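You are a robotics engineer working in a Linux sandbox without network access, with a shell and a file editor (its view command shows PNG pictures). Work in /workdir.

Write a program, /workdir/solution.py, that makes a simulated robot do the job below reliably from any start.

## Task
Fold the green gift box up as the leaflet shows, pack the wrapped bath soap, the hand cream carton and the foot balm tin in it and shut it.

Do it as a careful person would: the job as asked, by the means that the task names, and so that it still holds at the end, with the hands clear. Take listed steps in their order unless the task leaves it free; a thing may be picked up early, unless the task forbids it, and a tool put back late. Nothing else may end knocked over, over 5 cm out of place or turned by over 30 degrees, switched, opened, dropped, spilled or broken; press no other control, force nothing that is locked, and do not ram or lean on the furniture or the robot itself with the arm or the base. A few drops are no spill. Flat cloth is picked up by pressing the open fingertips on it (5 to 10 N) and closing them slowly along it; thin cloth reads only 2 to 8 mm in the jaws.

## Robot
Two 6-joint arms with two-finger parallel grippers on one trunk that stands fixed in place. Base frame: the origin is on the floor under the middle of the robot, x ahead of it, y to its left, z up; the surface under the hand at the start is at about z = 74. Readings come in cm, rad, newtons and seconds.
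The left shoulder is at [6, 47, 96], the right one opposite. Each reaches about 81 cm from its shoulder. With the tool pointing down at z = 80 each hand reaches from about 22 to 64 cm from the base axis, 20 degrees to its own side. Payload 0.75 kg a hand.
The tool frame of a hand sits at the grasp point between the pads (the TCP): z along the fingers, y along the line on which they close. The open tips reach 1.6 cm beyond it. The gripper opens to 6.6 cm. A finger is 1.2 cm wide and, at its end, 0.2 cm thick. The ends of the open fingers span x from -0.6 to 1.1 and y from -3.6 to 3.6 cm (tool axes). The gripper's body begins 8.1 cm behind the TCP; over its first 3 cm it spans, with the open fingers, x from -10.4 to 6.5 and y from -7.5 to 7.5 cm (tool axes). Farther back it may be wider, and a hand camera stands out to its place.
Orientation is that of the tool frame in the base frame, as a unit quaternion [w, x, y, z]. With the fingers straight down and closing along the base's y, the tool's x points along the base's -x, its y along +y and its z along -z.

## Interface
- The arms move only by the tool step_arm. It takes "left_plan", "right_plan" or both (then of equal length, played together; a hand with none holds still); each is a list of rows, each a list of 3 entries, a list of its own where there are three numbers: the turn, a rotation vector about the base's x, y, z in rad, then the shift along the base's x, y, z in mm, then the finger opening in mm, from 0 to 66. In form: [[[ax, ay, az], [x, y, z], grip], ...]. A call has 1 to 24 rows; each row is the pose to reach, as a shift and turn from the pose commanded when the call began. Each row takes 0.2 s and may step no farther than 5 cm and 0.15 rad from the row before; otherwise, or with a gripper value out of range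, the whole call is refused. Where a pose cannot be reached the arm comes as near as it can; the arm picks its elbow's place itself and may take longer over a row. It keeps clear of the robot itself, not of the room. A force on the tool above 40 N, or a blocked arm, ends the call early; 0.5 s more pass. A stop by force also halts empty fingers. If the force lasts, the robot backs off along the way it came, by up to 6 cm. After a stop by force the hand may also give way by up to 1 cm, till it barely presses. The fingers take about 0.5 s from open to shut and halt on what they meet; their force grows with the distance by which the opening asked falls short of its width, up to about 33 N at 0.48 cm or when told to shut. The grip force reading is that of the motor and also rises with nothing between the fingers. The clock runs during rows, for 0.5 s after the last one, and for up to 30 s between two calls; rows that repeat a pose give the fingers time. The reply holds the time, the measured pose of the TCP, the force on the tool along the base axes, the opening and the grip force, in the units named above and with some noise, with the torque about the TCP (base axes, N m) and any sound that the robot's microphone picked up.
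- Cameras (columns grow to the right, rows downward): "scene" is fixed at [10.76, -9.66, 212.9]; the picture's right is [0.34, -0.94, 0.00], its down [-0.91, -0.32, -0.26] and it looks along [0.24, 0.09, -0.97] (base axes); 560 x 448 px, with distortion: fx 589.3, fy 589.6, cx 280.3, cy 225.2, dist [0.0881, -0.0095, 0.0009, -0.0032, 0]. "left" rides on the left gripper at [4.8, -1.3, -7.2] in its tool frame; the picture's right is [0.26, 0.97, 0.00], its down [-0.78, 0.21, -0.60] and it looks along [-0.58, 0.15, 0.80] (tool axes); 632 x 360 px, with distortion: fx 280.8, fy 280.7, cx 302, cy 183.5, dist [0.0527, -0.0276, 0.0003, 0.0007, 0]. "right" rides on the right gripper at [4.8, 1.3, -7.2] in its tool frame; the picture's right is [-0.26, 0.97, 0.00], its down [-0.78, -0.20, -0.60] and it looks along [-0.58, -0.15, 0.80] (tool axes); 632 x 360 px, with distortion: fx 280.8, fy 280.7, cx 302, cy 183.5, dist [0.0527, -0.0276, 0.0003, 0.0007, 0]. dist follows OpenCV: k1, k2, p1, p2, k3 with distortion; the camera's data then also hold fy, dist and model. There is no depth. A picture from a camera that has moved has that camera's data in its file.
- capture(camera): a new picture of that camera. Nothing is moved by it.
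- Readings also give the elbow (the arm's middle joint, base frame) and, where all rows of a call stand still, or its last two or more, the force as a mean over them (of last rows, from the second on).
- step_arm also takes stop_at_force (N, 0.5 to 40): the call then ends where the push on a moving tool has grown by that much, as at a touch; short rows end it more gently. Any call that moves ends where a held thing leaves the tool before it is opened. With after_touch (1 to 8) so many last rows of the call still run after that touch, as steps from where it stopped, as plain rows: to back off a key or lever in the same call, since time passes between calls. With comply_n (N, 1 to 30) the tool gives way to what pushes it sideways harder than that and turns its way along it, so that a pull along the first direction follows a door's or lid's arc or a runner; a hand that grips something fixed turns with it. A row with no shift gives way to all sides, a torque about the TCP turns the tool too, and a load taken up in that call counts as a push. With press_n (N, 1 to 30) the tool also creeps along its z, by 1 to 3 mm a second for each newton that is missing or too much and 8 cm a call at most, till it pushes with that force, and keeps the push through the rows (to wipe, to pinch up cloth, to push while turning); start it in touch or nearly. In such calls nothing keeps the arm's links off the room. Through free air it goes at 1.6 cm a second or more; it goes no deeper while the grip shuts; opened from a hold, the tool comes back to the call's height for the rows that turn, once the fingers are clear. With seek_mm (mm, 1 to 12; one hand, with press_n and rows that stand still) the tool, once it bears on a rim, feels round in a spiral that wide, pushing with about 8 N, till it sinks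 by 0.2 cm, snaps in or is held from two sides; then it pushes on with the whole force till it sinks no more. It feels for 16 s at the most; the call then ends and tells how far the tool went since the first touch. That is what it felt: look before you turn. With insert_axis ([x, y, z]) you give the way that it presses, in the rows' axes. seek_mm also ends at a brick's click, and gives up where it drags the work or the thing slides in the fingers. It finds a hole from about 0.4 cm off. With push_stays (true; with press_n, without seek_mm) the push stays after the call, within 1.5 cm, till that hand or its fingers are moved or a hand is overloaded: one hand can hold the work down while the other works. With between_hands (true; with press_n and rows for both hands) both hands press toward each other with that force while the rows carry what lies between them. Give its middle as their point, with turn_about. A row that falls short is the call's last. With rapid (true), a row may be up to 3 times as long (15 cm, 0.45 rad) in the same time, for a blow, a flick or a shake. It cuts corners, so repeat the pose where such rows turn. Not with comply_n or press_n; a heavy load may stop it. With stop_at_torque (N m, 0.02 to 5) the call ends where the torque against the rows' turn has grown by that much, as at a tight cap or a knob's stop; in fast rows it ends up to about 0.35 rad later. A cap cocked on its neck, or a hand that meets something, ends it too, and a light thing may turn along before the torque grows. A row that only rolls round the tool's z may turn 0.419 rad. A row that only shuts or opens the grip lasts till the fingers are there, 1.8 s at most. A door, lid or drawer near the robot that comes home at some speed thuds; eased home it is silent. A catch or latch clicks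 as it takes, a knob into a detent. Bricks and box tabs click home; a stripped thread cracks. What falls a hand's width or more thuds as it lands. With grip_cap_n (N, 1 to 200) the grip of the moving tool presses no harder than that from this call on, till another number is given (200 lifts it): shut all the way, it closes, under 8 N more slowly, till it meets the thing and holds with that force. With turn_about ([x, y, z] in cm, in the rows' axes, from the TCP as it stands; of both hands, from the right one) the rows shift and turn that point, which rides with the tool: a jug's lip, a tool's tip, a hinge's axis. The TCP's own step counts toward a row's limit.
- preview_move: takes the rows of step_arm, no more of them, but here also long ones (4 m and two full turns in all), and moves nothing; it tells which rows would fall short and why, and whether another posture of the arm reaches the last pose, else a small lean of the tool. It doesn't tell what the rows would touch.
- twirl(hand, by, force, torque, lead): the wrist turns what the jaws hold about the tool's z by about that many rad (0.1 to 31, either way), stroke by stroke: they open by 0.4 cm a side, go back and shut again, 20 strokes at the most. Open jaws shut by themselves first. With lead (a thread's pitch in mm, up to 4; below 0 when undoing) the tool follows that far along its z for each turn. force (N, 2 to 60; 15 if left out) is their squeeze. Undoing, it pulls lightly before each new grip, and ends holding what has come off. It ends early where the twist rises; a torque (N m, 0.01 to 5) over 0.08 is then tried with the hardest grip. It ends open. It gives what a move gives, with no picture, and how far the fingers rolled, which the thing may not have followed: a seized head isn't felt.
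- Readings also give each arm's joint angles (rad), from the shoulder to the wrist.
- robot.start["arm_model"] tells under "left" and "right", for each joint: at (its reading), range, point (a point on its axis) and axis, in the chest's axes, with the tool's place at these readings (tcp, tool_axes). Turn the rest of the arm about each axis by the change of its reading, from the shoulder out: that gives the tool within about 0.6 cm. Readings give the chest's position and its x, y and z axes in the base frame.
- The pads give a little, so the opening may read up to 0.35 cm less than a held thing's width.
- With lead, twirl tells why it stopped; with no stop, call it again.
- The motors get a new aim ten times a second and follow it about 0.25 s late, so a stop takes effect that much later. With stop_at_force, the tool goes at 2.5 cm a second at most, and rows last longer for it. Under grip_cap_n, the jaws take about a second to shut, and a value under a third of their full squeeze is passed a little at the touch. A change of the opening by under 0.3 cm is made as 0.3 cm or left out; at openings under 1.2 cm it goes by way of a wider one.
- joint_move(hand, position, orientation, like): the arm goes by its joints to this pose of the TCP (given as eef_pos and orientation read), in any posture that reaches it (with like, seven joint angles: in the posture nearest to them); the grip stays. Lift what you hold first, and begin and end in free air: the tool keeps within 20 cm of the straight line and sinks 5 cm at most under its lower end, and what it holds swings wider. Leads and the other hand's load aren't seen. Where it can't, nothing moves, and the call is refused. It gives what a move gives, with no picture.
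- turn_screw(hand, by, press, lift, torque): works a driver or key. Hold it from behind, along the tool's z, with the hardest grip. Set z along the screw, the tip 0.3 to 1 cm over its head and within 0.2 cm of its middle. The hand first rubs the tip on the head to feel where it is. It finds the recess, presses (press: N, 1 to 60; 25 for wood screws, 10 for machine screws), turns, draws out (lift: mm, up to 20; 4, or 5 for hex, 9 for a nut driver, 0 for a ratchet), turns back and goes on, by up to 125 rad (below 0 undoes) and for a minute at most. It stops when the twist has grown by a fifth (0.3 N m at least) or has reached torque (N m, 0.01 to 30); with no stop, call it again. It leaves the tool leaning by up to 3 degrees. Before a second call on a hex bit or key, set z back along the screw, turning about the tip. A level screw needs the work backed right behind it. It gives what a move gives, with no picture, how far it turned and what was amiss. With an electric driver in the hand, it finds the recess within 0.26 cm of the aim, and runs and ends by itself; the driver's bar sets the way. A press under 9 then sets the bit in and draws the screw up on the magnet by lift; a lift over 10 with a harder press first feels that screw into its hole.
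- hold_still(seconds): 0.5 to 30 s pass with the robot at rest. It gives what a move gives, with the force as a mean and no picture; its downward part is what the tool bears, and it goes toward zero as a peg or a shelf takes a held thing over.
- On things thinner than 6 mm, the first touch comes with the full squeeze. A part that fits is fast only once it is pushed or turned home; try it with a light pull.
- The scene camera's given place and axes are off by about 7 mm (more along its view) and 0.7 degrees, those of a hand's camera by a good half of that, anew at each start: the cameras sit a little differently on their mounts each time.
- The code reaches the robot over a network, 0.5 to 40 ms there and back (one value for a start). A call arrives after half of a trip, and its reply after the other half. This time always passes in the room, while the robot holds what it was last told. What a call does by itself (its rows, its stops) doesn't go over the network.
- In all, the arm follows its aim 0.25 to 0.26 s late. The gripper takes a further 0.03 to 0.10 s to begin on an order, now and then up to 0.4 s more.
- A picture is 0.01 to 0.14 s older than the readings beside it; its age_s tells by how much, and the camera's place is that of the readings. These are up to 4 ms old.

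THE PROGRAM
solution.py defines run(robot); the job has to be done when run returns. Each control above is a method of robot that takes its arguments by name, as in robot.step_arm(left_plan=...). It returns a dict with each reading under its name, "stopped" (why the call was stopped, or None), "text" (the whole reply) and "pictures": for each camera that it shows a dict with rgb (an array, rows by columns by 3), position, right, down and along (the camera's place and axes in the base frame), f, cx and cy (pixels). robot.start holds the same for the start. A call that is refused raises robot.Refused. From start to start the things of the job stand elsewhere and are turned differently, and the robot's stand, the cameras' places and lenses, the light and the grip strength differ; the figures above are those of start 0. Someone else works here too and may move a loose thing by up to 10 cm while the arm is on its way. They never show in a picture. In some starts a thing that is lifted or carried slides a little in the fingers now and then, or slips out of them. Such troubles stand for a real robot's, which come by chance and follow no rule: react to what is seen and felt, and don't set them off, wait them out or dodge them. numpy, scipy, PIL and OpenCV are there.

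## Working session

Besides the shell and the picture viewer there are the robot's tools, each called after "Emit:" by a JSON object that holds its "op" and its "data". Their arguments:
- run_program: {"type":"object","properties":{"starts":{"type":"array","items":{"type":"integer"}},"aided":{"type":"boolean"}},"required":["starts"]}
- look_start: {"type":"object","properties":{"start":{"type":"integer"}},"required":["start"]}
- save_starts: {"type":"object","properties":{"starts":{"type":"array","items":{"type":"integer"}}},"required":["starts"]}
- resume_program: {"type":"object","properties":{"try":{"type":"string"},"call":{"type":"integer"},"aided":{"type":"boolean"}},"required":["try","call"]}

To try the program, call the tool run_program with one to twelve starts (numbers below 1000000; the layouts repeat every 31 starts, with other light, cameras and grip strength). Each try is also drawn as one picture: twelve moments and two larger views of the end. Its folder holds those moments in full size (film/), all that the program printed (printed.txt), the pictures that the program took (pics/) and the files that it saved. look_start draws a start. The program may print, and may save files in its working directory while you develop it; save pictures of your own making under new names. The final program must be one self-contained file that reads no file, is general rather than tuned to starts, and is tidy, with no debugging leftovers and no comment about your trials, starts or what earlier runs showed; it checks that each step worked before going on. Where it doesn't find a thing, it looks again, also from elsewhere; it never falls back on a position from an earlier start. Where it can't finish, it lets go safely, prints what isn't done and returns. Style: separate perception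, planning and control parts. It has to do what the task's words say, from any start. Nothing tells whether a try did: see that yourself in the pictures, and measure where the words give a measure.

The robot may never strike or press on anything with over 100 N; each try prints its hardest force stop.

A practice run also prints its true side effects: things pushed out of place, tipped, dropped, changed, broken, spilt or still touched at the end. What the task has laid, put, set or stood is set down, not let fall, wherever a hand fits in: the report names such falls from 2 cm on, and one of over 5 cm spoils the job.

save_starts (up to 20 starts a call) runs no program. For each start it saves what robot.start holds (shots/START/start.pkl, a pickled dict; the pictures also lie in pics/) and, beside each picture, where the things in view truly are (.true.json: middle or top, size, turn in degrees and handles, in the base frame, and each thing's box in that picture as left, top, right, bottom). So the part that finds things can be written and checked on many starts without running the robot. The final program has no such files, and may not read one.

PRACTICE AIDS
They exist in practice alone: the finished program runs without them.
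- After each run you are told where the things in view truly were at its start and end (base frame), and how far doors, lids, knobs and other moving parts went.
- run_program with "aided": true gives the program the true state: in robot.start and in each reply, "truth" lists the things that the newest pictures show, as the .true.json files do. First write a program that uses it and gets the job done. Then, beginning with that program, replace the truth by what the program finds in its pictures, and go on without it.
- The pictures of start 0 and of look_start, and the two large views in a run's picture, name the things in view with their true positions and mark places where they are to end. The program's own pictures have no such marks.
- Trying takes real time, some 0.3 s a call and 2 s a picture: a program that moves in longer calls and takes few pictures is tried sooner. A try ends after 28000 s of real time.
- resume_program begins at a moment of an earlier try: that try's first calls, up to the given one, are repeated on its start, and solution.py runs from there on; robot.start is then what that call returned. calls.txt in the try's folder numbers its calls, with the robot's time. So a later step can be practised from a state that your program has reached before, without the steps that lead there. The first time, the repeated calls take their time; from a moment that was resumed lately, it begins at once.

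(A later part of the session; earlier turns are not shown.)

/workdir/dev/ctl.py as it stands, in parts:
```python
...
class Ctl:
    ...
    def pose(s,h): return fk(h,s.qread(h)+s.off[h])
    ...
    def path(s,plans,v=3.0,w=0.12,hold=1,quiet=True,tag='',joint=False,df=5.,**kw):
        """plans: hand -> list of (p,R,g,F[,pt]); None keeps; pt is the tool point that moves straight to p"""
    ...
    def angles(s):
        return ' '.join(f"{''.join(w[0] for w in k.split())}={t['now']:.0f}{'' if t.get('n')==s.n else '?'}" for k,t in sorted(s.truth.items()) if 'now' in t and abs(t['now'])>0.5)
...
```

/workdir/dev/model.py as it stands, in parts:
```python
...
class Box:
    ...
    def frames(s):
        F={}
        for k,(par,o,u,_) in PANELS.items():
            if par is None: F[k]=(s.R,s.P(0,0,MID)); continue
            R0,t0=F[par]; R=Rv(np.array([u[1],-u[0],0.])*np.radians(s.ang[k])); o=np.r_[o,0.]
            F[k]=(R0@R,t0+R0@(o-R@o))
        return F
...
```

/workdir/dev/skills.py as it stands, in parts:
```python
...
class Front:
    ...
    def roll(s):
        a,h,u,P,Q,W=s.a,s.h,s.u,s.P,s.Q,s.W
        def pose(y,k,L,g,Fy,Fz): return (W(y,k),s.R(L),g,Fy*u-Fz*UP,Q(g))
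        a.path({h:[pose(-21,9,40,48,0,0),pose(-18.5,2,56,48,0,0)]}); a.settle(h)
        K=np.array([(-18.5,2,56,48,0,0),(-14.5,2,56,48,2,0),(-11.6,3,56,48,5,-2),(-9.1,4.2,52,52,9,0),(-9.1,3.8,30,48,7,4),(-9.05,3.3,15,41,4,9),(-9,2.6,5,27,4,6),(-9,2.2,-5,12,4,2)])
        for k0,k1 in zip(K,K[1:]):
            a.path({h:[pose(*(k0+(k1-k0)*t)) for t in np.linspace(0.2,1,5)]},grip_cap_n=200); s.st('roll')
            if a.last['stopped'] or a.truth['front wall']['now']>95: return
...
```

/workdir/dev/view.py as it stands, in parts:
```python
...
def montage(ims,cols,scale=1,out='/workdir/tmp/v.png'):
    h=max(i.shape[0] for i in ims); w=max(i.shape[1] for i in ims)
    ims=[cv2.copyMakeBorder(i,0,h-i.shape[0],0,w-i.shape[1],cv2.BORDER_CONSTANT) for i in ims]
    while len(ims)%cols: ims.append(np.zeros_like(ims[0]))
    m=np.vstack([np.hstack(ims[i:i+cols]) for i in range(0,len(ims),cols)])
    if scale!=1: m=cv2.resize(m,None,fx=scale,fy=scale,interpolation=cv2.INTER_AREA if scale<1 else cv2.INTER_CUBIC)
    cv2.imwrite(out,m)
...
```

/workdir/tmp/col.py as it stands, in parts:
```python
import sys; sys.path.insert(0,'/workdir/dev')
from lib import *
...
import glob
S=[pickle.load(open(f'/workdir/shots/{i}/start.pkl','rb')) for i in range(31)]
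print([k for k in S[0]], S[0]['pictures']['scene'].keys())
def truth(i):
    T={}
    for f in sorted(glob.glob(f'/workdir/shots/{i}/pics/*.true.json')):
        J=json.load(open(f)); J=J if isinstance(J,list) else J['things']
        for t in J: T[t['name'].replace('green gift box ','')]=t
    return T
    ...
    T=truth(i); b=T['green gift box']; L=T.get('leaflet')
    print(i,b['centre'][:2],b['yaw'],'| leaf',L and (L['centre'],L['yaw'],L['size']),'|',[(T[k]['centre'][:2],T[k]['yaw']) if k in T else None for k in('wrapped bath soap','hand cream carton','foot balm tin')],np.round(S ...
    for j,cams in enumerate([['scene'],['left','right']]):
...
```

View /workdir/tmp/v.png

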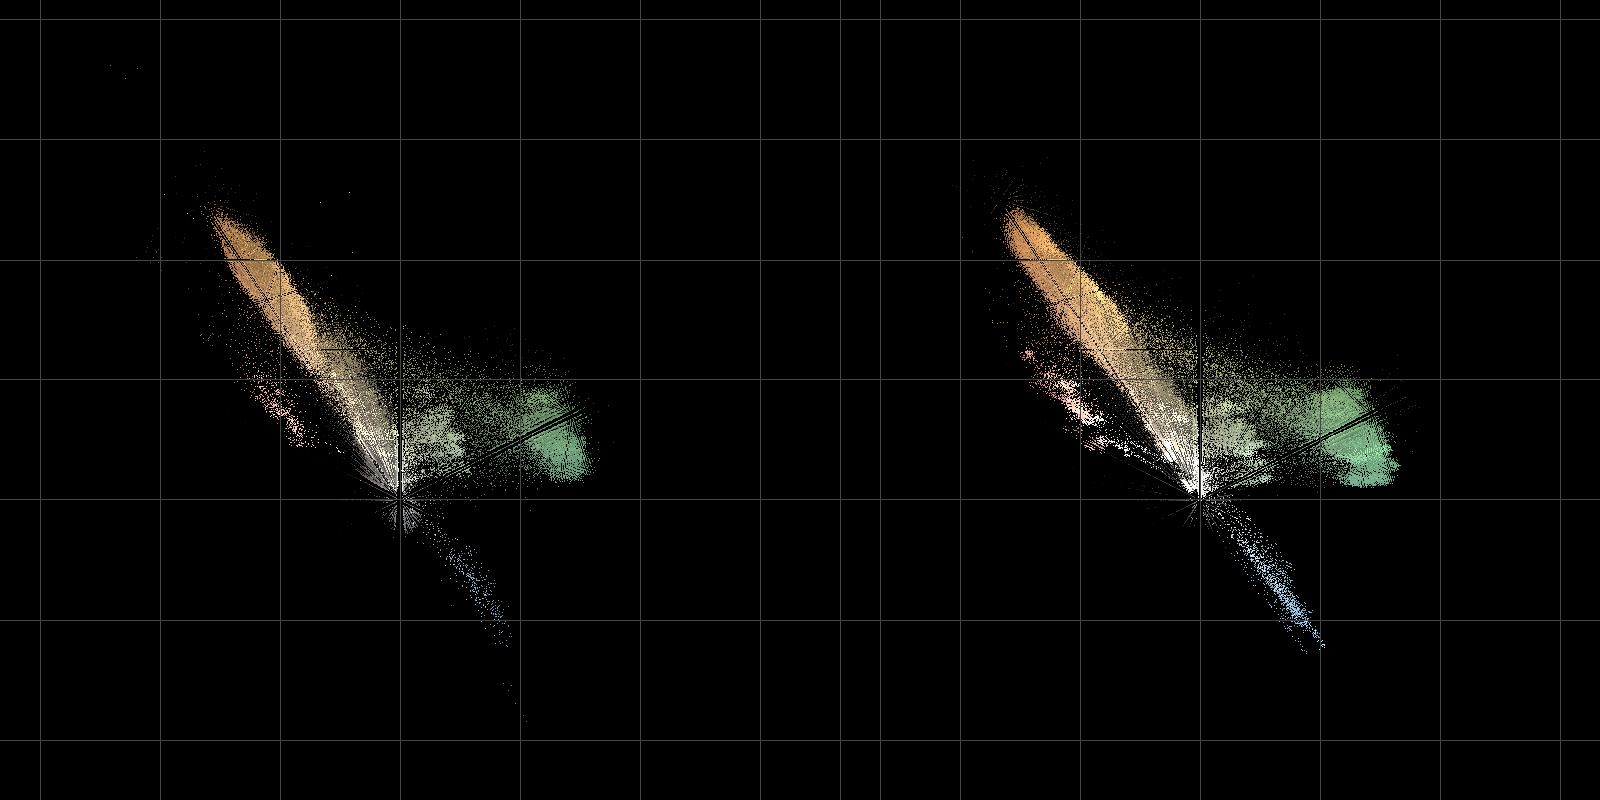

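```bash
mkdir -p /workdir/src; cd /workdir/src; cat > a_head.py <<'E'
"""Fold the green gift box, pack the three goods in it and shut it.

The parts, in order: geometry, models (arms, box, goods), perception, planning,
control, skills and the job.  Lengths are in cm, angles in degrees, joint angles
and rotation vectors in rad, finger openings in mm and forces in N.

The box's own axes: the origin is under the middle of its floor, +y points to the
lid, -y to the front wall, z up.  A hinge reads 0 when flat and 90 when folded.
"""
import itertools
import re
from collections import namedtuple

import cv2
import numpy as np
from scipy.ndimage import gaussian_filter, map_coordinates
from scipy.optimize import least_squares
from scipy.spatial.transform import Rotation


class Trouble(Exception):
    """A step could not be done."""


# ---------------------------------------------------------------- geometry

X, Y, UP = np.eye(3)
ZERO = np.zeros(3)
FLAT = np.array([1., 1., 0.])
DOWN = np.diag([-1., 1., -1.])
TABLE = 74.


def sin(deg):
    return np.sin(np.radians(deg))


def cos(deg):
    return np.cos(np.radians(deg))


def norm(v):
    return np.linalg.norm(v, axis=-1)


def unit(v):
    return np.asarray(v, float) / norm(v)


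def wrap(deg, period=360):
    return (deg + period / 2) % period - period / 2


def spin(axis, rad):
    """Rotation matrix (or a stack of them) about a unit axis."""
    x, y, z = axis
    cross = np.array([[0, -z, y], [z, 0, -x], [-y, x, 0]])
    rad = np.asarray(rad, float)[..., None, None]
    return np.eye(3) + np.sin(rad) * cross + (1 - np.cos(rad)) * (cross @ cross)


def turn(axis, deg):
    return spin(axis, np.radians(deg))


def from_rotvec(w):
    return spin(w / (norm(w) + 1e-12), norm(w))


def to_rotvec(R):
    return Rotation.from_matrix(R).as_rotvec()


def lean(towards, deg):
    """The direction that points down and by `deg` towards a level direction."""
    return unit(towards) * sin(deg) - UP * cos(deg)


def tool_axes(fingers, closing):
    """The tool frame with its fingers and its closing line along these directions."""
    z = unit(fingers)
    y = unit(closing - z * (closing @ z))
    return np.c_[np.cross(y, z), y, z]


E
cat > b_model.py <<'E'
# ---------------------------------------------------------------- models

HANDS = ('left', 'right')
OTHER = {'left': 'right', 'right': 'left'}
MIRROR = {'left': -1, 'right': 1}
SHOULDER = {'left': np.array([6., 47., 96.]), 'right': np.array([6., -47., 96.])}
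UPPER_ARM, ELBOW_OFFSET, FOREARM, HAND_LENGTH = np.hypot(30, 6), np.arctan2(6, 30), 30., 20.
JOINT_LOW = np.array([-3.054, -1.815, ELBOW_OFFSET + 0.15, -3.054, 0.15, -3.054])
JOINT_HIGH = np.array([3.054, 1.222, 3.107, 3.054, 2.155, 3.054])


def forward(hand, q):
    """Place and axes of the tool at these joint angles."""
    m = MIRROR[hand]
    base = spin(UP, m * q[0])
    forearm = base @ spin(Y, q[1] + q[2])
    R = forearm @ spin(UP, m * q[3]) @ spin(Y, q[4]) @ spin(UP, m * q[5])
    elbow = SHOULDER[hand] + (base @ spin(Y, q[1] + ELBOW_OFFSET))[:, 2] * UPPER_ARM
    return elbow + forearm[:, 2] * FOREARM + R[:, 2] * HAND_LENGTH, R


def inverse(hand, p, R):
    """Joint angles for a pose or a stack of poses; out of reach, the elbow is straight."""
    m = MIRROR[hand]
    wrist = p - R[..., 2] * HAND_LENGTH - SHOULDER[hand]
    span = norm(wrist)
    base = np.arctan2(wrist[..., 1], wrist[..., 0])
    tilt = np.arctan2(norm(wrist[..., :2]), wrist[..., 2])

    def corner(a, b):
        return np.arccos(np.clip((a * a + span * span - b * b) / (2 * a * span), -1, 1))

    upper, fore = tilt - corner(UPPER_ARM, FOREARM), tilt + corner(FOREARM, UPPER_ARM)
    M = np.swapaxes(spin(UP, base) @ spin(Y, fore), -1, -2) @ R
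    return np.stack([m * base, upper - ELBOW_OFFSET, fore - upper + ELBOW_OFFSET,
                     m * np.arctan2(M[..., 1, 2], M[..., 0, 2]),
                     np.arccos(np.clip(M[..., 2, 2], -1, 1)),
                     m * np.arctan2(M[..., 2, 1], -M[..., 2, 0])], -1)


def fingertip(side=0, gap=0):
    """The end of one finger's pad (side +1 or -1), or the point between both, in tool axes."""
    return np.array([0.33, side * gap / 20, 1.6])


TIPS = fingertip()


def hand_balls(hand, gap):
    """Balls (x, y, z, radius in tool axes) that cover a hand; the first six are its fingers."""
    balls = [(x, side * (gap / 20 + y), z, r) for side in (-1, 1)
             for x, y, z, r in ((0.3, 0.3, 0.6, 0.9), (0, 0.9, -1.9, 1.7), (-0.2, 1.6, -5, 2.8))]
    balls += [(-0.2, y, -8.5, 2.4) for y in (-5.8, -2, 2, 5.8)]
    balls += [(-8.7, 0, -11.6, 3.5), (-4.5, 0, -12, 2), (4.9, 1.3 * MIRROR[hand], -8.2, 1.7),
              (-0.6, 0, -12, 3.6), (-0.6, 0, -16, 3.6), (0, 0, -20.5, 3.4)]
    return np.array(balls)


def arm_balls(hand, p, R, gap):
    """Middles and radii of balls that cover the hand and the forearm, for one pose or a stack."""
    balls, q = hand_balls(hand, gap), inverse(hand, p, R)
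    middles = p[..., None, :] + balls[:, :3] @ np.swapaxes(R, -1, -2)
    forearm = (spin(UP, MIRROR[hand] * q[..., 0]) @ spin(Y, q[..., 1] + q[..., 2]))[..., 2]
    back = np.array([4.5, 9, 14, 20, 28])[:, None]
    middles = np.concatenate([middles, (p - R[..., 2] * HAND_LENGTH)[..., None, :]
                              - back * forearm[..., None, :]], -2)
    return middles, np.r_[balls[:, 3], [3.2] * len(back)]


CARD = 0.28
Panel = namedtuple('Panel', 'parent crease outward outline')


def cut_blank():
    """The panels of the flat blank, each with its crease and its anticlockwise outline."""
    def band(x0, y0, x1, y1):
        return [(x0, y0), (x1, y1), (-x1, y1), (-x0, y0)]

    ear = [(10, 8.32), (14.75, 8.32), (14.75, 12.4), (13.75, 14.2), (10, 14.2)]
    wing = [(9.15, 14.5), (11, 15.3), (12, 16.6), (13.55, 19.5), (13.55, 28.1), (9.15, 29.7)]
    side = [(9.65, -8.32), (14.95, -8.32), (14.95, 8.32), (9.65, 8.32)]
    panels = {
        'floor': (None, (0, 0), (0, 0), band(9.65, -8.65, 9.65, 8.65)),
        'front wall': ('floor', (0, -8.65), (0, -1), band(9.65, -13.96, 9.65, -8.65)),
        'wall top': ('front wall', (0, -13.96), (0, -1), band(9.2, -14.63, 9.2, -13.96)),
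        'inner wall': ('wall top', (0, -14.63), (0, -1), band(8.75, -19.7, 9.15, -14.63)),
        'back wall': ('floor', (0, 8.65), (0, 1), band(9.65, 8.65, 9.65, 13.96)),
        'lid': ('back wall', (0, 13.96), (0, 1), band(9.15, 13.96, 9.15, 30.28)),
        'lid flap': ('lid', (0, 30.28), (0, 1), band(8.6, 30.28, 7.35, 34.87))}
    for name, sx in (('left', -1), ('right', 1)):
        def mirrored(points, sy=1):
            return [(sx * x, sy * y) for x, y in points][::sx * sy]
        panels[f'{name} side'] = ('floor', (sx * 9.65, 0), (sx, 0), mirrored(side))
        panels[f'{name} lid wing'] = ('lid', (sx * 9.15, 23.8), (sx, 0), mirrored(wing))
        for end, sy in (('front', -1), ('back', 1)):
            panels[f'{name} {end} ear'] = (f'{name} side', (sx * 12.3, sy * 8.32), (0, sy),
                                           mirrored(ear, sy))
    return {name: Panel(parent, np.r_[crease, 0.], np.r_[outward, 0.], np.pad(outline, ((0, 0), (0, 1))))
            for name, (parent, crease, outward, outline) in panels.items()}


def cut_rims(panels):
    """For each panel the short pieces of its cut (not creased) edge, as strips of four corners."""
    rims = {}
    for name, panel in panels.items():
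        creases = [p for p in panels.values() if p.parent and (p is panel or p.parent == name)]
        strips = []
        for a, b in zip(panel.outline, np.roll(panel.outline, -1, 0)):
            if any(abs((a - c.crease) @ c.outward) + abs((b - c.crease) @ c.outward) < 0.01 for c in creases):
                continue
            ends = np.linspace(a, b, int(norm(b - a) / 1.5) + 2)
            half = UP * CARD / 2
            strips += [(c - half, d - half, d + half, c + half) for c, d in zip(ends, ends[1:])]
        rims[name] = np.array(strips).reshape(-1, 4, 3)
    return rims


PANELS = cut_blank()
RIMS = cut_rims(PANELS)


class Placed:
    """Something that stands on the table at x, y, turned by yaw."""

    def __init__(self, x, y, yaw):
        self.pose = np.array([x, y, yaw], float)
        self.origin, self.R = np.array([x, y, TABLE]), turn(UP, yaw)

    def to_base(self, points):
        return self.origin + np.asarray(points, float) @ self.R.T

    def to_local(self, points):
        return (points - self.origin) @ self.R

    def at(self, x, y, z=0.):
        return self.to_base([x, y, z])


class Box(Placed):
    """The gift box: where it stands and how far each hinge is folded."""

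    def __init__(self, x=0., y=0., yaw=0., angles=None):
        super().__init__(x, y, yaw)
        self.angles = {**dict.fromkeys(PANELS, 0.), **(angles or {})}
        self.frames = {'floor': (self.R, self.at(0, 0, CARD / 2))}
        for name, panel in list(PANELS.items())[1:]:
            R, t = self.frames[panel.parent]
            fold = turn((panel.outward[1], -panel.outward[0], 0), self.angles[name])
            self.frames[name] = (R @ fold, t + R @ (panel.crease - fold @ panel.crease))

    def moved(self, pose):
        return Box(*pose, self.angles)

    def folded(self, angles):
        return Box(*self.pose, {**self.angles, **angles})

    def on(self, name, points):
        """Where points of a panel, given as on the flat blank, now are."""
        R, t = self.frames[name]
        return t + np.asarray(points, float) @ R.T

    def cloud(self):
        """Points spread over all panels."""
        points = []
        for name, panel in PANELS.items():
            ring = np.vstack([np.linspace(a, b, int(norm(b - a) / 2.5) + 1, endpoint=False)
                              for a, b in zip(panel.outline, np.roll(panel.outline, -1, 0))])
            middle = ring.mean(0)
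            shares = np.linspace(1, 0, int(np.ptp(ring, axis=0)[:2].min() / 5) + 1, endpoint=False)
            points += [self.on(name, middle + (ring - middle) * share) for share in shares]
        return np.vstack(points)

    def solids(self):
        """Convex pieces for drawing, each as its two faces."""
        return [self.on(name, [panel.outline - UP * CARD / 2, panel.outline + UP * CARD / 2])
                for name, panel in PANELS.items()]

    def rims(self):
        return np.concatenate([self.on(name, rim) for name, rim in RIMS.items()])

    def rims_in_sight(self, eye):
        """Which cut edges face this point with no panel in between."""
        rims = self.rims()
        out = np.cross(rims[:, 1] - rims[:, 0], rims[:, 3] - rims[:, 0])
        spots = rims.mean(1) + 0.05 * out / norm(out)[:, None]
        seen = ((eye - spots) * out).sum(1) > 0
        for name, panel in PANELS.items():
            R, t = self.frames[name]
            a, b = (spots - t) @ R, (eye - t) @ R
            share = a[:, 2] / (a[:, 2] - b[2] + 1e-9)
            hit = a + share[:, None] * (b - a)
            inward = np.cross(UP, np.roll(panel.outline, -1, 0) - panel.outline)
            inside = (hit @ inward.T > (panel.outline * inward).sum(1) - 0.1 * norm(inward)).all(1)
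            seen &= ~(inside & (share > 0) & (share < 1) & (np.abs(a[:, 2]) > CARD / 2))
        return seen


GOOD_HEIGHT = 2.2
GOOD_SIZES = {'soap': (7.5, 4.8), 'tin': (5.4, 5.4), 'carton': (10., 2.8)}


class Good(Placed):
    """One of the things to pack; its length lies along its own x."""

    def __init__(self, name, x, y, yaw):
        super().__init__(x, y, yaw)
        self.name, (self.length, self.width) = name, GOOD_SIZES[name]

    def moved(self, pose):
        return Good(self.name, *pose)

    def ring(self, z):
        if self.name == 'tin':
            shape = np.c_[cos(np.arange(0, 360, 20)), sin(np.arange(0, 360, 20))]
        else:
            shape = np.array([(1, -1), (1, -0.5), (1, 0), (1, 1), (0.5, 1), (0, 1), (-0.5, 1)], float)
            shape = np.vstack([shape, -shape])
        return self.to_base(np.c_[shape * (self.length / 2, self.width / 2), np.full(len(shape), z)])

    def cloud(self):
        return np.vstack([self.ring(GOOD_HEIGHT), self.at(0, 0, GOOD_HEIGHT)])

    def solids(self):
        """What shows the good's colour: all of it, but only the top of the tin."""
        return [np.array([self.ring(GOOD_HEIGHT if self.name == 'tin' else 0), self.ring(GOOD_HEIGHT)])]


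class Leaflet(Placed):
    """The leaflet on its stand; the origin is the middle of its foot, its own x points behind it."""
    WIDTH, HEIGHT, DEPTH, SLOPE = 42., 26.5, 19.3, 0.47

    def moved(self, pose):
        return Leaflet(*pose)

    def solids(self):
        sheet = self.to_base([(z * self.SLOPE, side * self.WIDTH / 2, z)
                              for side, z in ((-1, 0), (1, 0), (1, self.HEIGHT), (-1, self.HEIGHT))])
        return [np.array([sheet, sheet])]

    def distance(self, points):
        x, y, z = np.moveaxis(self.to_local(points), -1, 0)
        front = (z * self.SLOPE - x) / np.hypot(1, self.SLOPE)
        return np.max([front, x - self.DEPTH, np.abs(y) - self.WIDTH / 2, z - self.HEIGHT], axis=0)


E
cat > c_see.py <<'E'
# ---------------------------------------------------------------- perception

CARD_COLOUR = np.array([0.255, 0.455, 0.29])
LEFT_MOUNT = (np.array([4.83, -1.28, -7.2]),
              np.array([[0.2563, -0.7757, -0.5768], [0.9666, 0.2057, 0.1528], [0.0002, -0.5967, 0.8025]]))
MOUNTS = {'left': LEFT_MOUNT,
          'right': (LEFT_MOUNT[0] * [1, -1, 1], LEFT_MOUNT[1] * np.outer([1, -1, 1], [-1, 1, 1]))}


def doubt(cm, deg):
    """Standard deviations of a pose's shift and rotation vector."""
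    return np.r_[[cm] * 3, [np.radians(deg)] * 3]


def colour_gains(pictures):
    """Channel gains that give the card its known colour, or None if no card shows."""
    rgb = np.vstack([p['rgb'][::3, ::3].reshape(-1, 3) for p in pictures]).astype(float)
    card = rgb[(rgb[:, 1] - rgb[:, 0] > 0.085 * (rgb.sum(1) + 15)) & (rgb[:, 1] > 60)]
    if len(card) < 100:
        return None
    return CARD_COLOUR / np.median(card / card.sum(1, keepdims=True), axis=0)


class View:
    """An undistorted picture, the colours of its pixels and the camera that took it.

    `error` is a small move of the camera about `pivot` that a fit may find, and `doubt`
    says how large it is expected to be.  A hand camera's pivot is the tool's point.
    """

    def __init__(self, picture, gains, position, axes, pivot=None, shrink=1):
        K = np.array([[picture['f'], 0, picture['cx']], [0, picture['fy'], picture['cy']], [0, 0, 1.]])
        rgb = cv2.undistort(np.asarray(picture['rgb']), K, np.array(picture['dist'], float))
        rgb = cv2.resize(rgb.astype(np.float32), None, fx=1 / shrink, fy=1 / shrink, interpolation=cv2.INTER_AREA)
        self.focus, self.centre = np.diag(K)[:2] / shrink, (K[:2, 2] + 0.5) / shrink - 0.5
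        self.position, self.axes = position, axes
        self.pivot = position if pivot is None else pivot
        self.error, self.doubt = np.zeros(6), np.zeros(6)
        red, green, blue = np.moveaxis(cv2.GaussianBlur(rgb, (0, 0), 0.5) * np.float32(gains), -1, 0)
        self.light = red + green + blue + 15
        self.green = (green - red) / self.light
        self.yellow = (red + green - 2 * blue) / 2 / self.light
        self.vivid = 0.476 * self.green + 0.879 * self.yellow
        self.free = np.ones(self.light.shape, np.float32)

    def camera(self, error=None):
        error = self.error if error is None else error
        R = from_rotvec(error[3:])
        return self.pivot + error[:3] + R @ (self.position - self.pivot), R @ self.axes

    def project(self, points, error=None):
        position, axes = self.camera(error)
        local = (points - position) @ axes
        return local[..., :2] / np.maximum(local[..., 2:], 0.3) * self.focus + self.centre

    def on_level(self, pixels, z=TABLE):
        """Where the rays of these pixels meet a level plane."""
        position, axes = self.camera()
        flat = (np.asarray(pixels, float) - self.centre) / self.focus
        rays = np.concatenate([flat, np.ones_like(flat[..., :1])], -1) @ axes.T
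        return position + rays * (z - position[2]) / np.minimum(rays[..., 2:], -0.05)

    def hide_fingers(self, R, gap):
        """Leave out what the fingers cover, since they mirror the colours around them."""
        finger = np.array([(-0.3, -0.1, 1.7), (0.95, -0.1, 1.7), (0.95, 0.35, 1.7), (-0.3, 0.35, 1.7),
                           (-1.6, 0, -1.9), (1.6, 0, -1.4), (1.6, 1.6, -1.4), (-1.6, 2, -1.9),
                           (-3.2, 0, -5), (-3.2, 5, -5), (2.6, 4.5, -4.5), (2.2, 0, -4.5)])
        for side in (-1, 1):
            points = self.pivot + ((finger + Y * gap / 20) * (1, side, 1)) @ R.T
            cv2.fillConvexPoly(self.free, cv2.convexHull(self.project(points).astype(np.int32)), 0)

    def card_evidence(self):
        """Per pixel: +1 for green card to -1 for table or cut edge, and how much that counts."""
        return (np.clip((self.green - 0.005) / 0.09, -1, 1),
                np.clip((self.vivid - 0.06) / 0.025, 0, 1) * self.free)

    def wood(self):
        return (self.green < -0.055) & (self.vivid > 0.07)

    def draw(self, solids, rims, error, window):
        """The picture these pieces would give within a window: +1 on them, -1 beside them."""
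        fine, (x0, y0, x1, y1) = 3, window
        position, axes = self.camera(error)
        canvas = np.zeros(((y1 - y0) * fine, (x1 - x0) * fine), np.uint8)

        def pixels(local):
            spots = local[..., :2] / local[..., 2:] * self.focus + self.centre - (x0, y0)
            return np.round(((spots + 0.5) * fine - 0.5) * 8).astype(np.int32)

        for solid in solids:
            a = (solid - position) @ axes
            if a[..., 2].min() < 1:
                b = np.roll(a, 1, axis=1)
                cut = (a[..., 2] < 1) != (b[..., 2] < 1)
                share = (1 - a[cut][:, 2:]) / (b[cut] - a[cut])[:, 2:]
                a = np.vstack([a[a[..., 2] >= 1], a[cut] + share * (b[cut] - a[cut])])
            if a.size:
                cv2.fillConvexPoly(canvas, cv2.convexHull(pixels(a.reshape(-1, 3))), 255, shift=3)
        local = (rims - position) @ axes
        cv2.fillPoly(canvas, list(pixels(local[local[..., 2].min(1) > 1])), 0, shift=3)
        return cv2.resize(canvas, (x1 - x0, y1 - y0), interpolation=cv2.INTER_AREA).astype(np.float32) / 127.5 - 1


class Match:
    """Compares drawings of one thing with the evidence in one view."""

    def __init__(self, view, evidence, thing, border):
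        self.view = view
        points = np.vstack([solid.reshape(-1, 3) for solid in thing.solids()])
        spots, size = view.project(points), np.array(view.light.shape[::-1])
        x0, y0 = np.clip(spots.min(0) - border, 0, size - 8).astype(int)
        x1, y1 = np.clip(spots.max(0) + border, (x0 + 8, y0 + 8), size).astype(int)
        self.window = (x0, y0, x1, y1)
        self.seen, self.weight = (layer[y0:y1, x0:x1].astype(np.float32) for layer in evidence)
        self.range = np.percentile(norm(points - view.position), 20)

    def sight(self, thing):
        return thing.rims_in_sight(self.view.camera()[0]) if isinstance(thing, Box) else None

    def residual(self, thing, sight, error=None, blur=0.7):
        rims = np.zeros((0, 4, 3)) if sight is None else thing.rims()[sight]
        drawn = cv2.GaussianBlur(self.view.draw(thing.solids(), rims, error, self.window), (0, 0), 0.7)
        misfit = (drawn - self.seen) * self.weight
        if blur >= 2:
            misfit = cv2.resize(misfit, None, fx=1 / blur, fy=1 / blur, interpolation=cv2.INTER_AREA)
        return cv2.GaussianBlur(misfit, (0, 0), 1.2 if blur >= 2 else blur).ravel()

    def cost(self, thing):
        return float(np.square(self.residual(thing, self.sight(thing))).sum())

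    def wrong_share(self, thing):
        """The share of the thing's area on which drawing and picture disagree; 1 if hardly seen."""
        area = (self.weight * (self.seen > 0)).sum()
        return (np.abs(self.residual(thing, self.sight(thing))) > 1.2).sum() / area if area > 40 else 1.


def align(matches, build, spread, lever, blurs):
    """Fit the numbers x of a thing `build(x)`, and the views' errors, to the pictures.

    x starts from zero with standard deviations `spread`; a unit of x moves the thing's
    edges by about `lever` cm.  Returns x and the information matrix of the whole fit.
    """
    count = len(spread)
    sigma = np.concatenate([spread] + [np.maximum(m.view.doubt, 1e-7) for m in matches])
    x = np.concatenate([np.zeros(count)] + [m.view.error for m in matches])
    for blur in blurs:
        information, pull = np.diag(sigma ** -2.), -x / sigma ** 2
        thing = build(x[:count])
        for i, match in enumerate(matches):
            own = np.arange(6) + count + 6 * i
            columns = [k for k in [*range(count), *own] if sigma[k] > 1e-6]
            sight, step = match.sight(thing), 0.6 * max(blur, 1) * match.range / match.view.focus[0]
            levers = np.r_[lever, np.tile([1, 1, 1] + [match.range] * 3, len(matches))]

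            def residual(k=0, by=0.):
                z = x + by * (np.arange(len(x)) == k)
                return match.residual(build(z[:count]) if by and k < count else thing, sight, z[own], blur)

            J = np.array([(residual(k, step / levers[k]) - residual(k, -step / levers[k])) * levers[k] / 2 / step
                          for k in columns], float)
            information[np.ix_(columns, columns)] += 0.15 * J @ J.T
            pull[columns] -= 0.15 * J @ residual()
        x = x + np.linalg.solve(information, pull)
        for i, match in enumerate(matches):
            match.view.error = x[count + 6 * i:count + 6 * i + 6]
    return x[:count], information


def fit_pose(matches, thing, cm, deg, blurs):
    x, _ = align(matches, lambda x: thing.moved(thing.pose + x), [cm, cm, deg], [1, 1, 0.2], blurs)
    return thing.moved(thing.pose + x)


def search_box(view, box, yaws):
    """The place and turn, anywhere on the table, at which the box best covers the green."""
    xs, ys = np.arange(-20., 100), np.arange(-80., 100)
    grid = np.stack(np.meshgrid(xs, ys, [TABLE]), -1)[:, :, 0]
    seen, weight = view.card_evidence()
    plan = cv2.remap((seen * weight).astype(np.float32), view.project(grid).astype(np.float32), None, cv2.INTER_LINEAR)
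    best = []
    for yaw in yaws:
        stamp = np.zeros((81, 81), np.float32)
        for solid in box.moved((*box.pose[:2], yaw)).solids():
            shadow = view.on_level(view.project(solid.reshape(-1, 3)))[:, :2] - box.pose[:2] + 40
            cv2.fillConvexPoly(stamp, cv2.convexHull(np.round(shadow * 8).astype(np.int32)), 1, shift=3)
        _, score, _, (column, row) = cv2.minMaxLoc(cv2.filter2D(plan, -1, stamp, borderType=cv2.BORDER_CONSTANT))
        best.append((score, xs[column], ys[row], yaw))
    return box.moved(max(best)[1:])


def track_box(views, box, hinges, drift):
    """Refit the box after it may have drifted; `hinges` gives the range each named one may be in."""
    matches = [Match(view, view.card_evidence(), box, 40) for view in views]
    box = fit_pose(matches[:1], box, drift, 3 * drift, (6, 3, 3, 2) if drift > 1 else (3, 2))
    names = list(hinges)
    for name in names * min(len(names), 2):
        tried = [box.folded({name: angle}) for angle in np.arange(*hinges[name], 3.)]
        box = min(tried, key=lambda b: sum(match.cost(b) for match in matches))

    def build(x):
        return Box(*(box.pose + x[:3]), {**box.angles, **{n: box.angles[n] + d for n, d in zip(names, x[3:])}})

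    x, _ = align(matches, build, [0.5, 0.5, 1.5] + [6] * len(names), [1, 1, 0.2] + [0.1] * len(names),
                 (2, 2, 1, 1, 0.7))
    return build(x), matches[0].wrong_share(build(x))


def find_mount(hand, pictures, gap):
    """How a hand camera really sits, from the edges of the fingers in its pictures."""
    inner, inner_root = np.array([-0.14, -0.05, 1.61]), np.array([-1.38, 0.29, -1.9])
    outer, outer_root = np.array([0.81, 0.23, 1.61]), np.array([1.44, 1.45, -1.4])
    edges = [(inner, inner_root, np.linspace(0.06, 0.95, 10)), (outer, outer_root, np.linspace(0.06, 0.8, 10)),
             (inner, np.array([0.81, -0.04, 1.61]), np.linspace(0.25, 0.75, 4))]
    middle = (inner + inner_root + outer + outer_root) / 4
    spots, ahead, within = np.moveaxis(np.array([
        (np.array([a + (b - a) * t, a + (b - a) * (t + 0.01), middle]) + Y * gap / 20) * (1, side, 1)
        for side in (1, -1) for a, b, shares in edges for t in shares]), 1, 0)
    views = [View(picture, np.ones(3), *MOUNTS[hand]) for picture in pictures]
    lights, view, sigma = [gaussian_filter(v.light / 3, 0.6) for v in views], views[0], doubt(0.35, 0.23)
    for reach in (28, 20, 10, 5, 3, 3):
        pixels = view.project(spots)
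        normals = (view.project(ahead) - pixels)[:, ::-1] * (1, -1)
        normals *= (np.sign(((pixels - view.project(within)) * normals).sum(1)) / norm(normals))[:, None]
        steps = np.arange(-reach, reach + 0.01, 0.5)
        lines = pixels[:, None] + steps[:, None] * normals[:, None]
        found = []
        for light in lights:
            level = map_coordinates(light, [lines[..., 1], lines[..., 0]], order=1, mode='nearest')
            rise = level[:, 2:] - level[:, :-2]
            peak = (rise / (level[:, 1:-1] + 20)).argmax(1)[:, None]
            weight = np.maximum(rise, 0) ** 2 * (np.abs(np.arange(rise.shape[1]) - peak) < 4) + 1e-9
            found.append((weight @ steps[1:-1] / weight.sum(1), np.take_along_axis(rise, peak, 1)[:, 0] > 4))

        def misfit(error):
            shift = ((view.project(spots, error) - pixels) * normals).sum(1)
            return np.concatenate([(shift - edge) * clear * 2 for edge, clear in found] + [error / sigma])

        view.error = least_squares(misfit, view.error, loss='soft_l1', f_scale=2, x_scale=sigma).x
    return view.camera()


def sight_tool(view, R, blank):
    """The tool's pose in the flat blank's axes as one picture gives it, with a weight matrix."""
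    view.doubt = doubt(1.5, 5)
    match = Match(view, view.card_evidence(), blank, 80)
    _, information = align([match], lambda x: blank, [], [], (14, 14, 10, 10, 6, 6, 3, 3, 2, 1, 1, 0.7))
    if match.wrong_share(blank) > 0.03:
        return None
    spread = np.linalg.inv(information) + np.diag(doubt(0.12, 0.25) ** 2)
    return (blank.to_local(view.pivot + view.error[:3]), blank.R.T @ from_rotvec(view.error[3:]) @ R,
            np.linalg.cholesky(np.linalg.inv(spread)).T)


def solve_offsets(sightings, blank):
    """The joints' zero errors and the blank's pose that agree best with all sightings."""
    sigma = np.r_[1.5, 1.5, 1., np.tile(np.radians([4, 2.3, 2.3, 6, 3, 6]), 2)]

    def split(x):
        return Placed(*(blank.pose + x[:3])), {'left': x[3:9], 'right': x[9:]}

    def misfit(x):
        place, offsets = split(x)
        errors = [x / sigma]
        for hand, q, (p_seen, R_seen, weight) in sightings:
            p, R = forward(hand, q + offsets[hand])
            errors.append(weight @ np.r_[p - place.to_base(p_seen), to_rotvec(R @ (place.R @ R_seen).T)])
        return np.concatenate(errors)

    place, offsets = split(least_squares(misfit, np.zeros(15), loss='soft_l1', f_scale=1.5, x_scale=sigma).x)
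    return blank.moved(place.pose), offsets


def blobs(mask, closing):
    """The outlines of a mask's patches, the largest first."""
    mask = cv2.morphologyEx(mask.astype(np.uint8), cv2.MORPH_CLOSE, np.ones((closing, closing), np.uint8))
    return sorted(cv2.findContours(mask, cv2.RETR_EXTERNAL, cv2.CHAIN_APPROX_NONE)[0], key=cv2.contourArea)[::-1]


def filled(view, outline):
    return cv2.fillConvexPoly(np.zeros(view.light.shape, np.float32), cv2.convexHull(outline), 1)


class Tabletop:
    """The part of the table that the scene camera sees, as a convex outline."""

    def __init__(self, view):
        top = cv2.morphologyEx((view.wood() | (view.green > 0.08)).astype(np.uint8), cv2.MORPH_OPEN, np.ones((5, 5)))
        wood = view.wood() & (top > 0)
        corners = [view.on_level(np.argwhere(wood & (filled(view, outline) > 0))[:, ::-1])
                   for outline in blobs(top, 3) if cv2.contourArea(outline) > 2500]
        corners = np.vstack([c for c in corners if len(c) and np.median(c[:, 0]) > 20])[:, :2]
        self.outline = cv2.convexHull(corners.astype(np.float32))[:, 0].astype(float)

    def inside(self, points):
        """How far within the edge points are."""
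        along = np.roll(self.outline, -1, 0) - self.outline
        inward = along[:, ::-1] * (-1, 1) / norm(along)[:, None]
        return (points[..., :2] @ inward.T - (self.outline * inward).sum(1)).min(-1)


def pale(view):
    """Pixels that are as light as paper, judged by the table's wood."""
    paper = 1.2 * np.median(view.light[view.wood()]) if view.wood().any() else 400
    return (view.light > paper) & (np.abs(view.green + 0.015) < 0.04) & (view.yellow < 0.115)


def find_leaflet(view, table):
    """The leaflet's pose, or None if none shows."""
    paper = cv2.morphologyEx(pale(view).astype(np.uint8), cv2.MORPH_OPEN, np.ones((2, 2)))
    for outline in blobs(paper, 7)[:4]:
        foot = view.on_level(outline[:, 0])
        if cv2.contourArea(outline) < 1500 or table.inside(foot).max() < 3:
            continue
        sheet = filled(view, outline)
        evidence = (2 * sheet - 1, np.maximum(sheet, view.wood()))
        middle = view.on_level(np.argwhere(sheet).mean(0)[::-1], TABLE + 11)
        tried = []
        for yaw in (-35, 0, 35):
            leaflet = Leaflet(*(middle - turn(UP, yaw)[:, 0] * 5)[:2], yaw)
            match = Match(view, evidence, leaflet, 100)
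            leaflet = fit_pose([match], leaflet, 30, 60, (16, 16, 12, 12, 8, 8, 4, 4, 2, 2))
            tried.append((Match(view, evidence, leaflet, 600).cost(leaflet), leaflet))
        return min(tried, key=lambda t: t[0])[1]
    return None


def good_mask(view, name):
    if name == 'tin':
        return (view.yellow < -0.035) & (view.green > 0.015) & (view.light > 120)
    if name == 'carton':
        return (view.green < -0.055) & (view.vivid < 0.045) & (view.light > 170)
    return pale(view) & (view.yellow > 0.03)


def find_good(view, name, allowed):
    """A good's pose from its colour and outline, or None; `allowed(point)` limits where."""
    mask = good_mask(view, name) & (view.free > 0)
    closing = max(3, int(0.9 * view.focus[0] / (view.position[2] - TABLE)))
    found = []
    for outline in blobs(cv2.morphologyEx(mask.astype(np.uint8), cv2.MORPH_OPEN, np.ones((2, 2))), closing)[:8]:
        top = view.on_level(outline[:, 0], TABLE + GOOD_HEIGHT)[:, :2].astype(np.float32)
        middle, (a, b), yaw = cv2.minAreaRect(top)
        good = Good(name, *middle, yaw if a > b else yaw + 90)
        if not 0.35 < a * b / good.length / good.width < 3 or not allowed(good.origin):
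            continue
        patch = filled(view, outline)
        evidence = (2 * patch - 1, np.maximum(patch, (view.vivid > 0.07) | (name == 'tin')) * view.free)
        match = Match(view, evidence, good, 25)
        good = fit_pose([match], good, 3, 1e-7 if name == 'tin' else 30, (3, 3, 2, 2, 1, 1))
        found.append((match.wrong_share(good), good))
    share, good = min(found, key=lambda f: f[0], default=(1, None))
    return good if share < 0.2 else None


E
cat > /workdir/dev/build.py <<'E'
import glob,types,sys
def source(): return ''.join(open(f).read() for f in sorted(glob.glob('/workdir/src/?_*.py'))).rstrip()+'\n'
def load():
    open('/workdir/dev/prog.py','w').write(source())
if __name__=='__main__': load()
E
cd /workdir; cat > tmp/t1.py <<'E'
import sys,time,pickle,json,glob; sys.path.insert(0,'/workdir/dev')
import build; build.load()
from prog import *
from view import montage
np.set_printoptions(precision=1,suppress=True,linewidth=200)
def truth(i):
    T={}
    for f in sorted(glob.glob(f'/workdir/shots/{i}/pics/*.true.json')):
        J=json.load(open(f)); J=J if isinstance(J,list) else J['things']
        for t in J: T[t['name'].replace('green gift box ','')]=t
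    return T
ims=[];W={}
for i in eval(sys.argv[1]):
    S=pickle.load(open(f'/workdir/shots/{i}/start.pkl','rb')); T=truth(i); p=S['pictures']['scene']; t0=time.time()
    g=colour_gains([p]); v=View(p,g,np.array(p['position']),np.c_[p['right'],p['down'],p['along']])
    b=search_box(v,Box(40,10,0),range(0,360,5)); b,ws=track_box([v],b,{},2); t1=time.time()
    tb=T['green gift box']; tp=np.r_[tb['centre'][:2],tb['yaw']]; e=b.pose-tp; e[2]=wrap(e[2])
    b=Box(*tp); v.doubt=doubt(0.8,0.7); align([Match(v,v.card_evidence(),b,40)],lambda x:b,[],[],(6,3,3,2,1,1)); v.doubt=np.zeros(6)
    tab=Tabletop(v); L=find_leaflet(v,tab); t2=time.time(); G={}
    out=''
    for n,k in(('soap','wrapped bath soap'),('carton','hand cream carton'),('tin','foot balm tin')):
        G[n]=gd=find_good(v,n,lambda q:tab.inside(q)>0 and L.distance(q)>0)
        if gd is None or k not in T: out+=f' {n}:{gd and gd.pose}'
        else: d=gd.pose-np.r_[T[k]['centre'][:2],T[k]['yaw']]; d[2]=wrap(d[2],180)*(n!='tin'); out+=f' {d}'
    print(i,(g*100).round(),e,round(ws,3),'leaf',L.pose,L.at(9.65,0)[:2],T.get('leaflet',{}).get('centre',''),out,round(t1-t0,1),round(t2-t1,1))
    W[i]=(tp,tab.outline,L.pose,{n:np.r_[T[k]['centre'][:2],T[k]['yaw']] for n,k in(('soap','wrapped bath soap'),('carton','hand cream carton'),('tin','foot balm tin')) if k in T})
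    K=np.array([[p['f'],0,p['cx']],[0,p['fy'],p['cy']],[0,0,1.]]); im=cv2.undistort(p['rgb'],K,np.array(p['dist']))[:,:,::-1].copy()
    cv2.polylines(im,[v.project(np.c_[tab.outline,[74]*len(tab.outline)]).astype(np.int32)],True,(255,255,0),1)
    for th,c in [(L,(0,0,255))]+[(x,(255,0,255)) for x in G.values() if x]: cv2.polylines(im,[v.project(th.solids()[0][1]).round().astype(np.int32)],True,c,1)
    cv2.putText(im,str(i),(4,24),0,0.9,(0,255,255),2); ims.append(im)
pickle.dump(W,open('/workdir/tmp/layouts.pkl','wb'))
montage(ims,6,0.6)
E
python3 tmp/t1.py "range(31)"
```

```text
Traceback (most recent call last):
  File "/workdir/tmp/t1.py", line 19, in <module>
    tab=Tabletop(v); L=find_leaflet(v,tab); t2=time.time(); G={}
  File "/workdir/dev/prog.py", line 621, in __init__
    corners = np.vstack([c for c in corners if len(c) and np.median(c[:, 0]) > 20])[:, :2]
              ~~~~~~~~~^^^^^^^^^^^^^^^^^^^^^^^^^^^^^^^^^^^^^^^^^^^^^^^^^^^^^^^^^^^^
ValueError: need at least one array to concatenate
```

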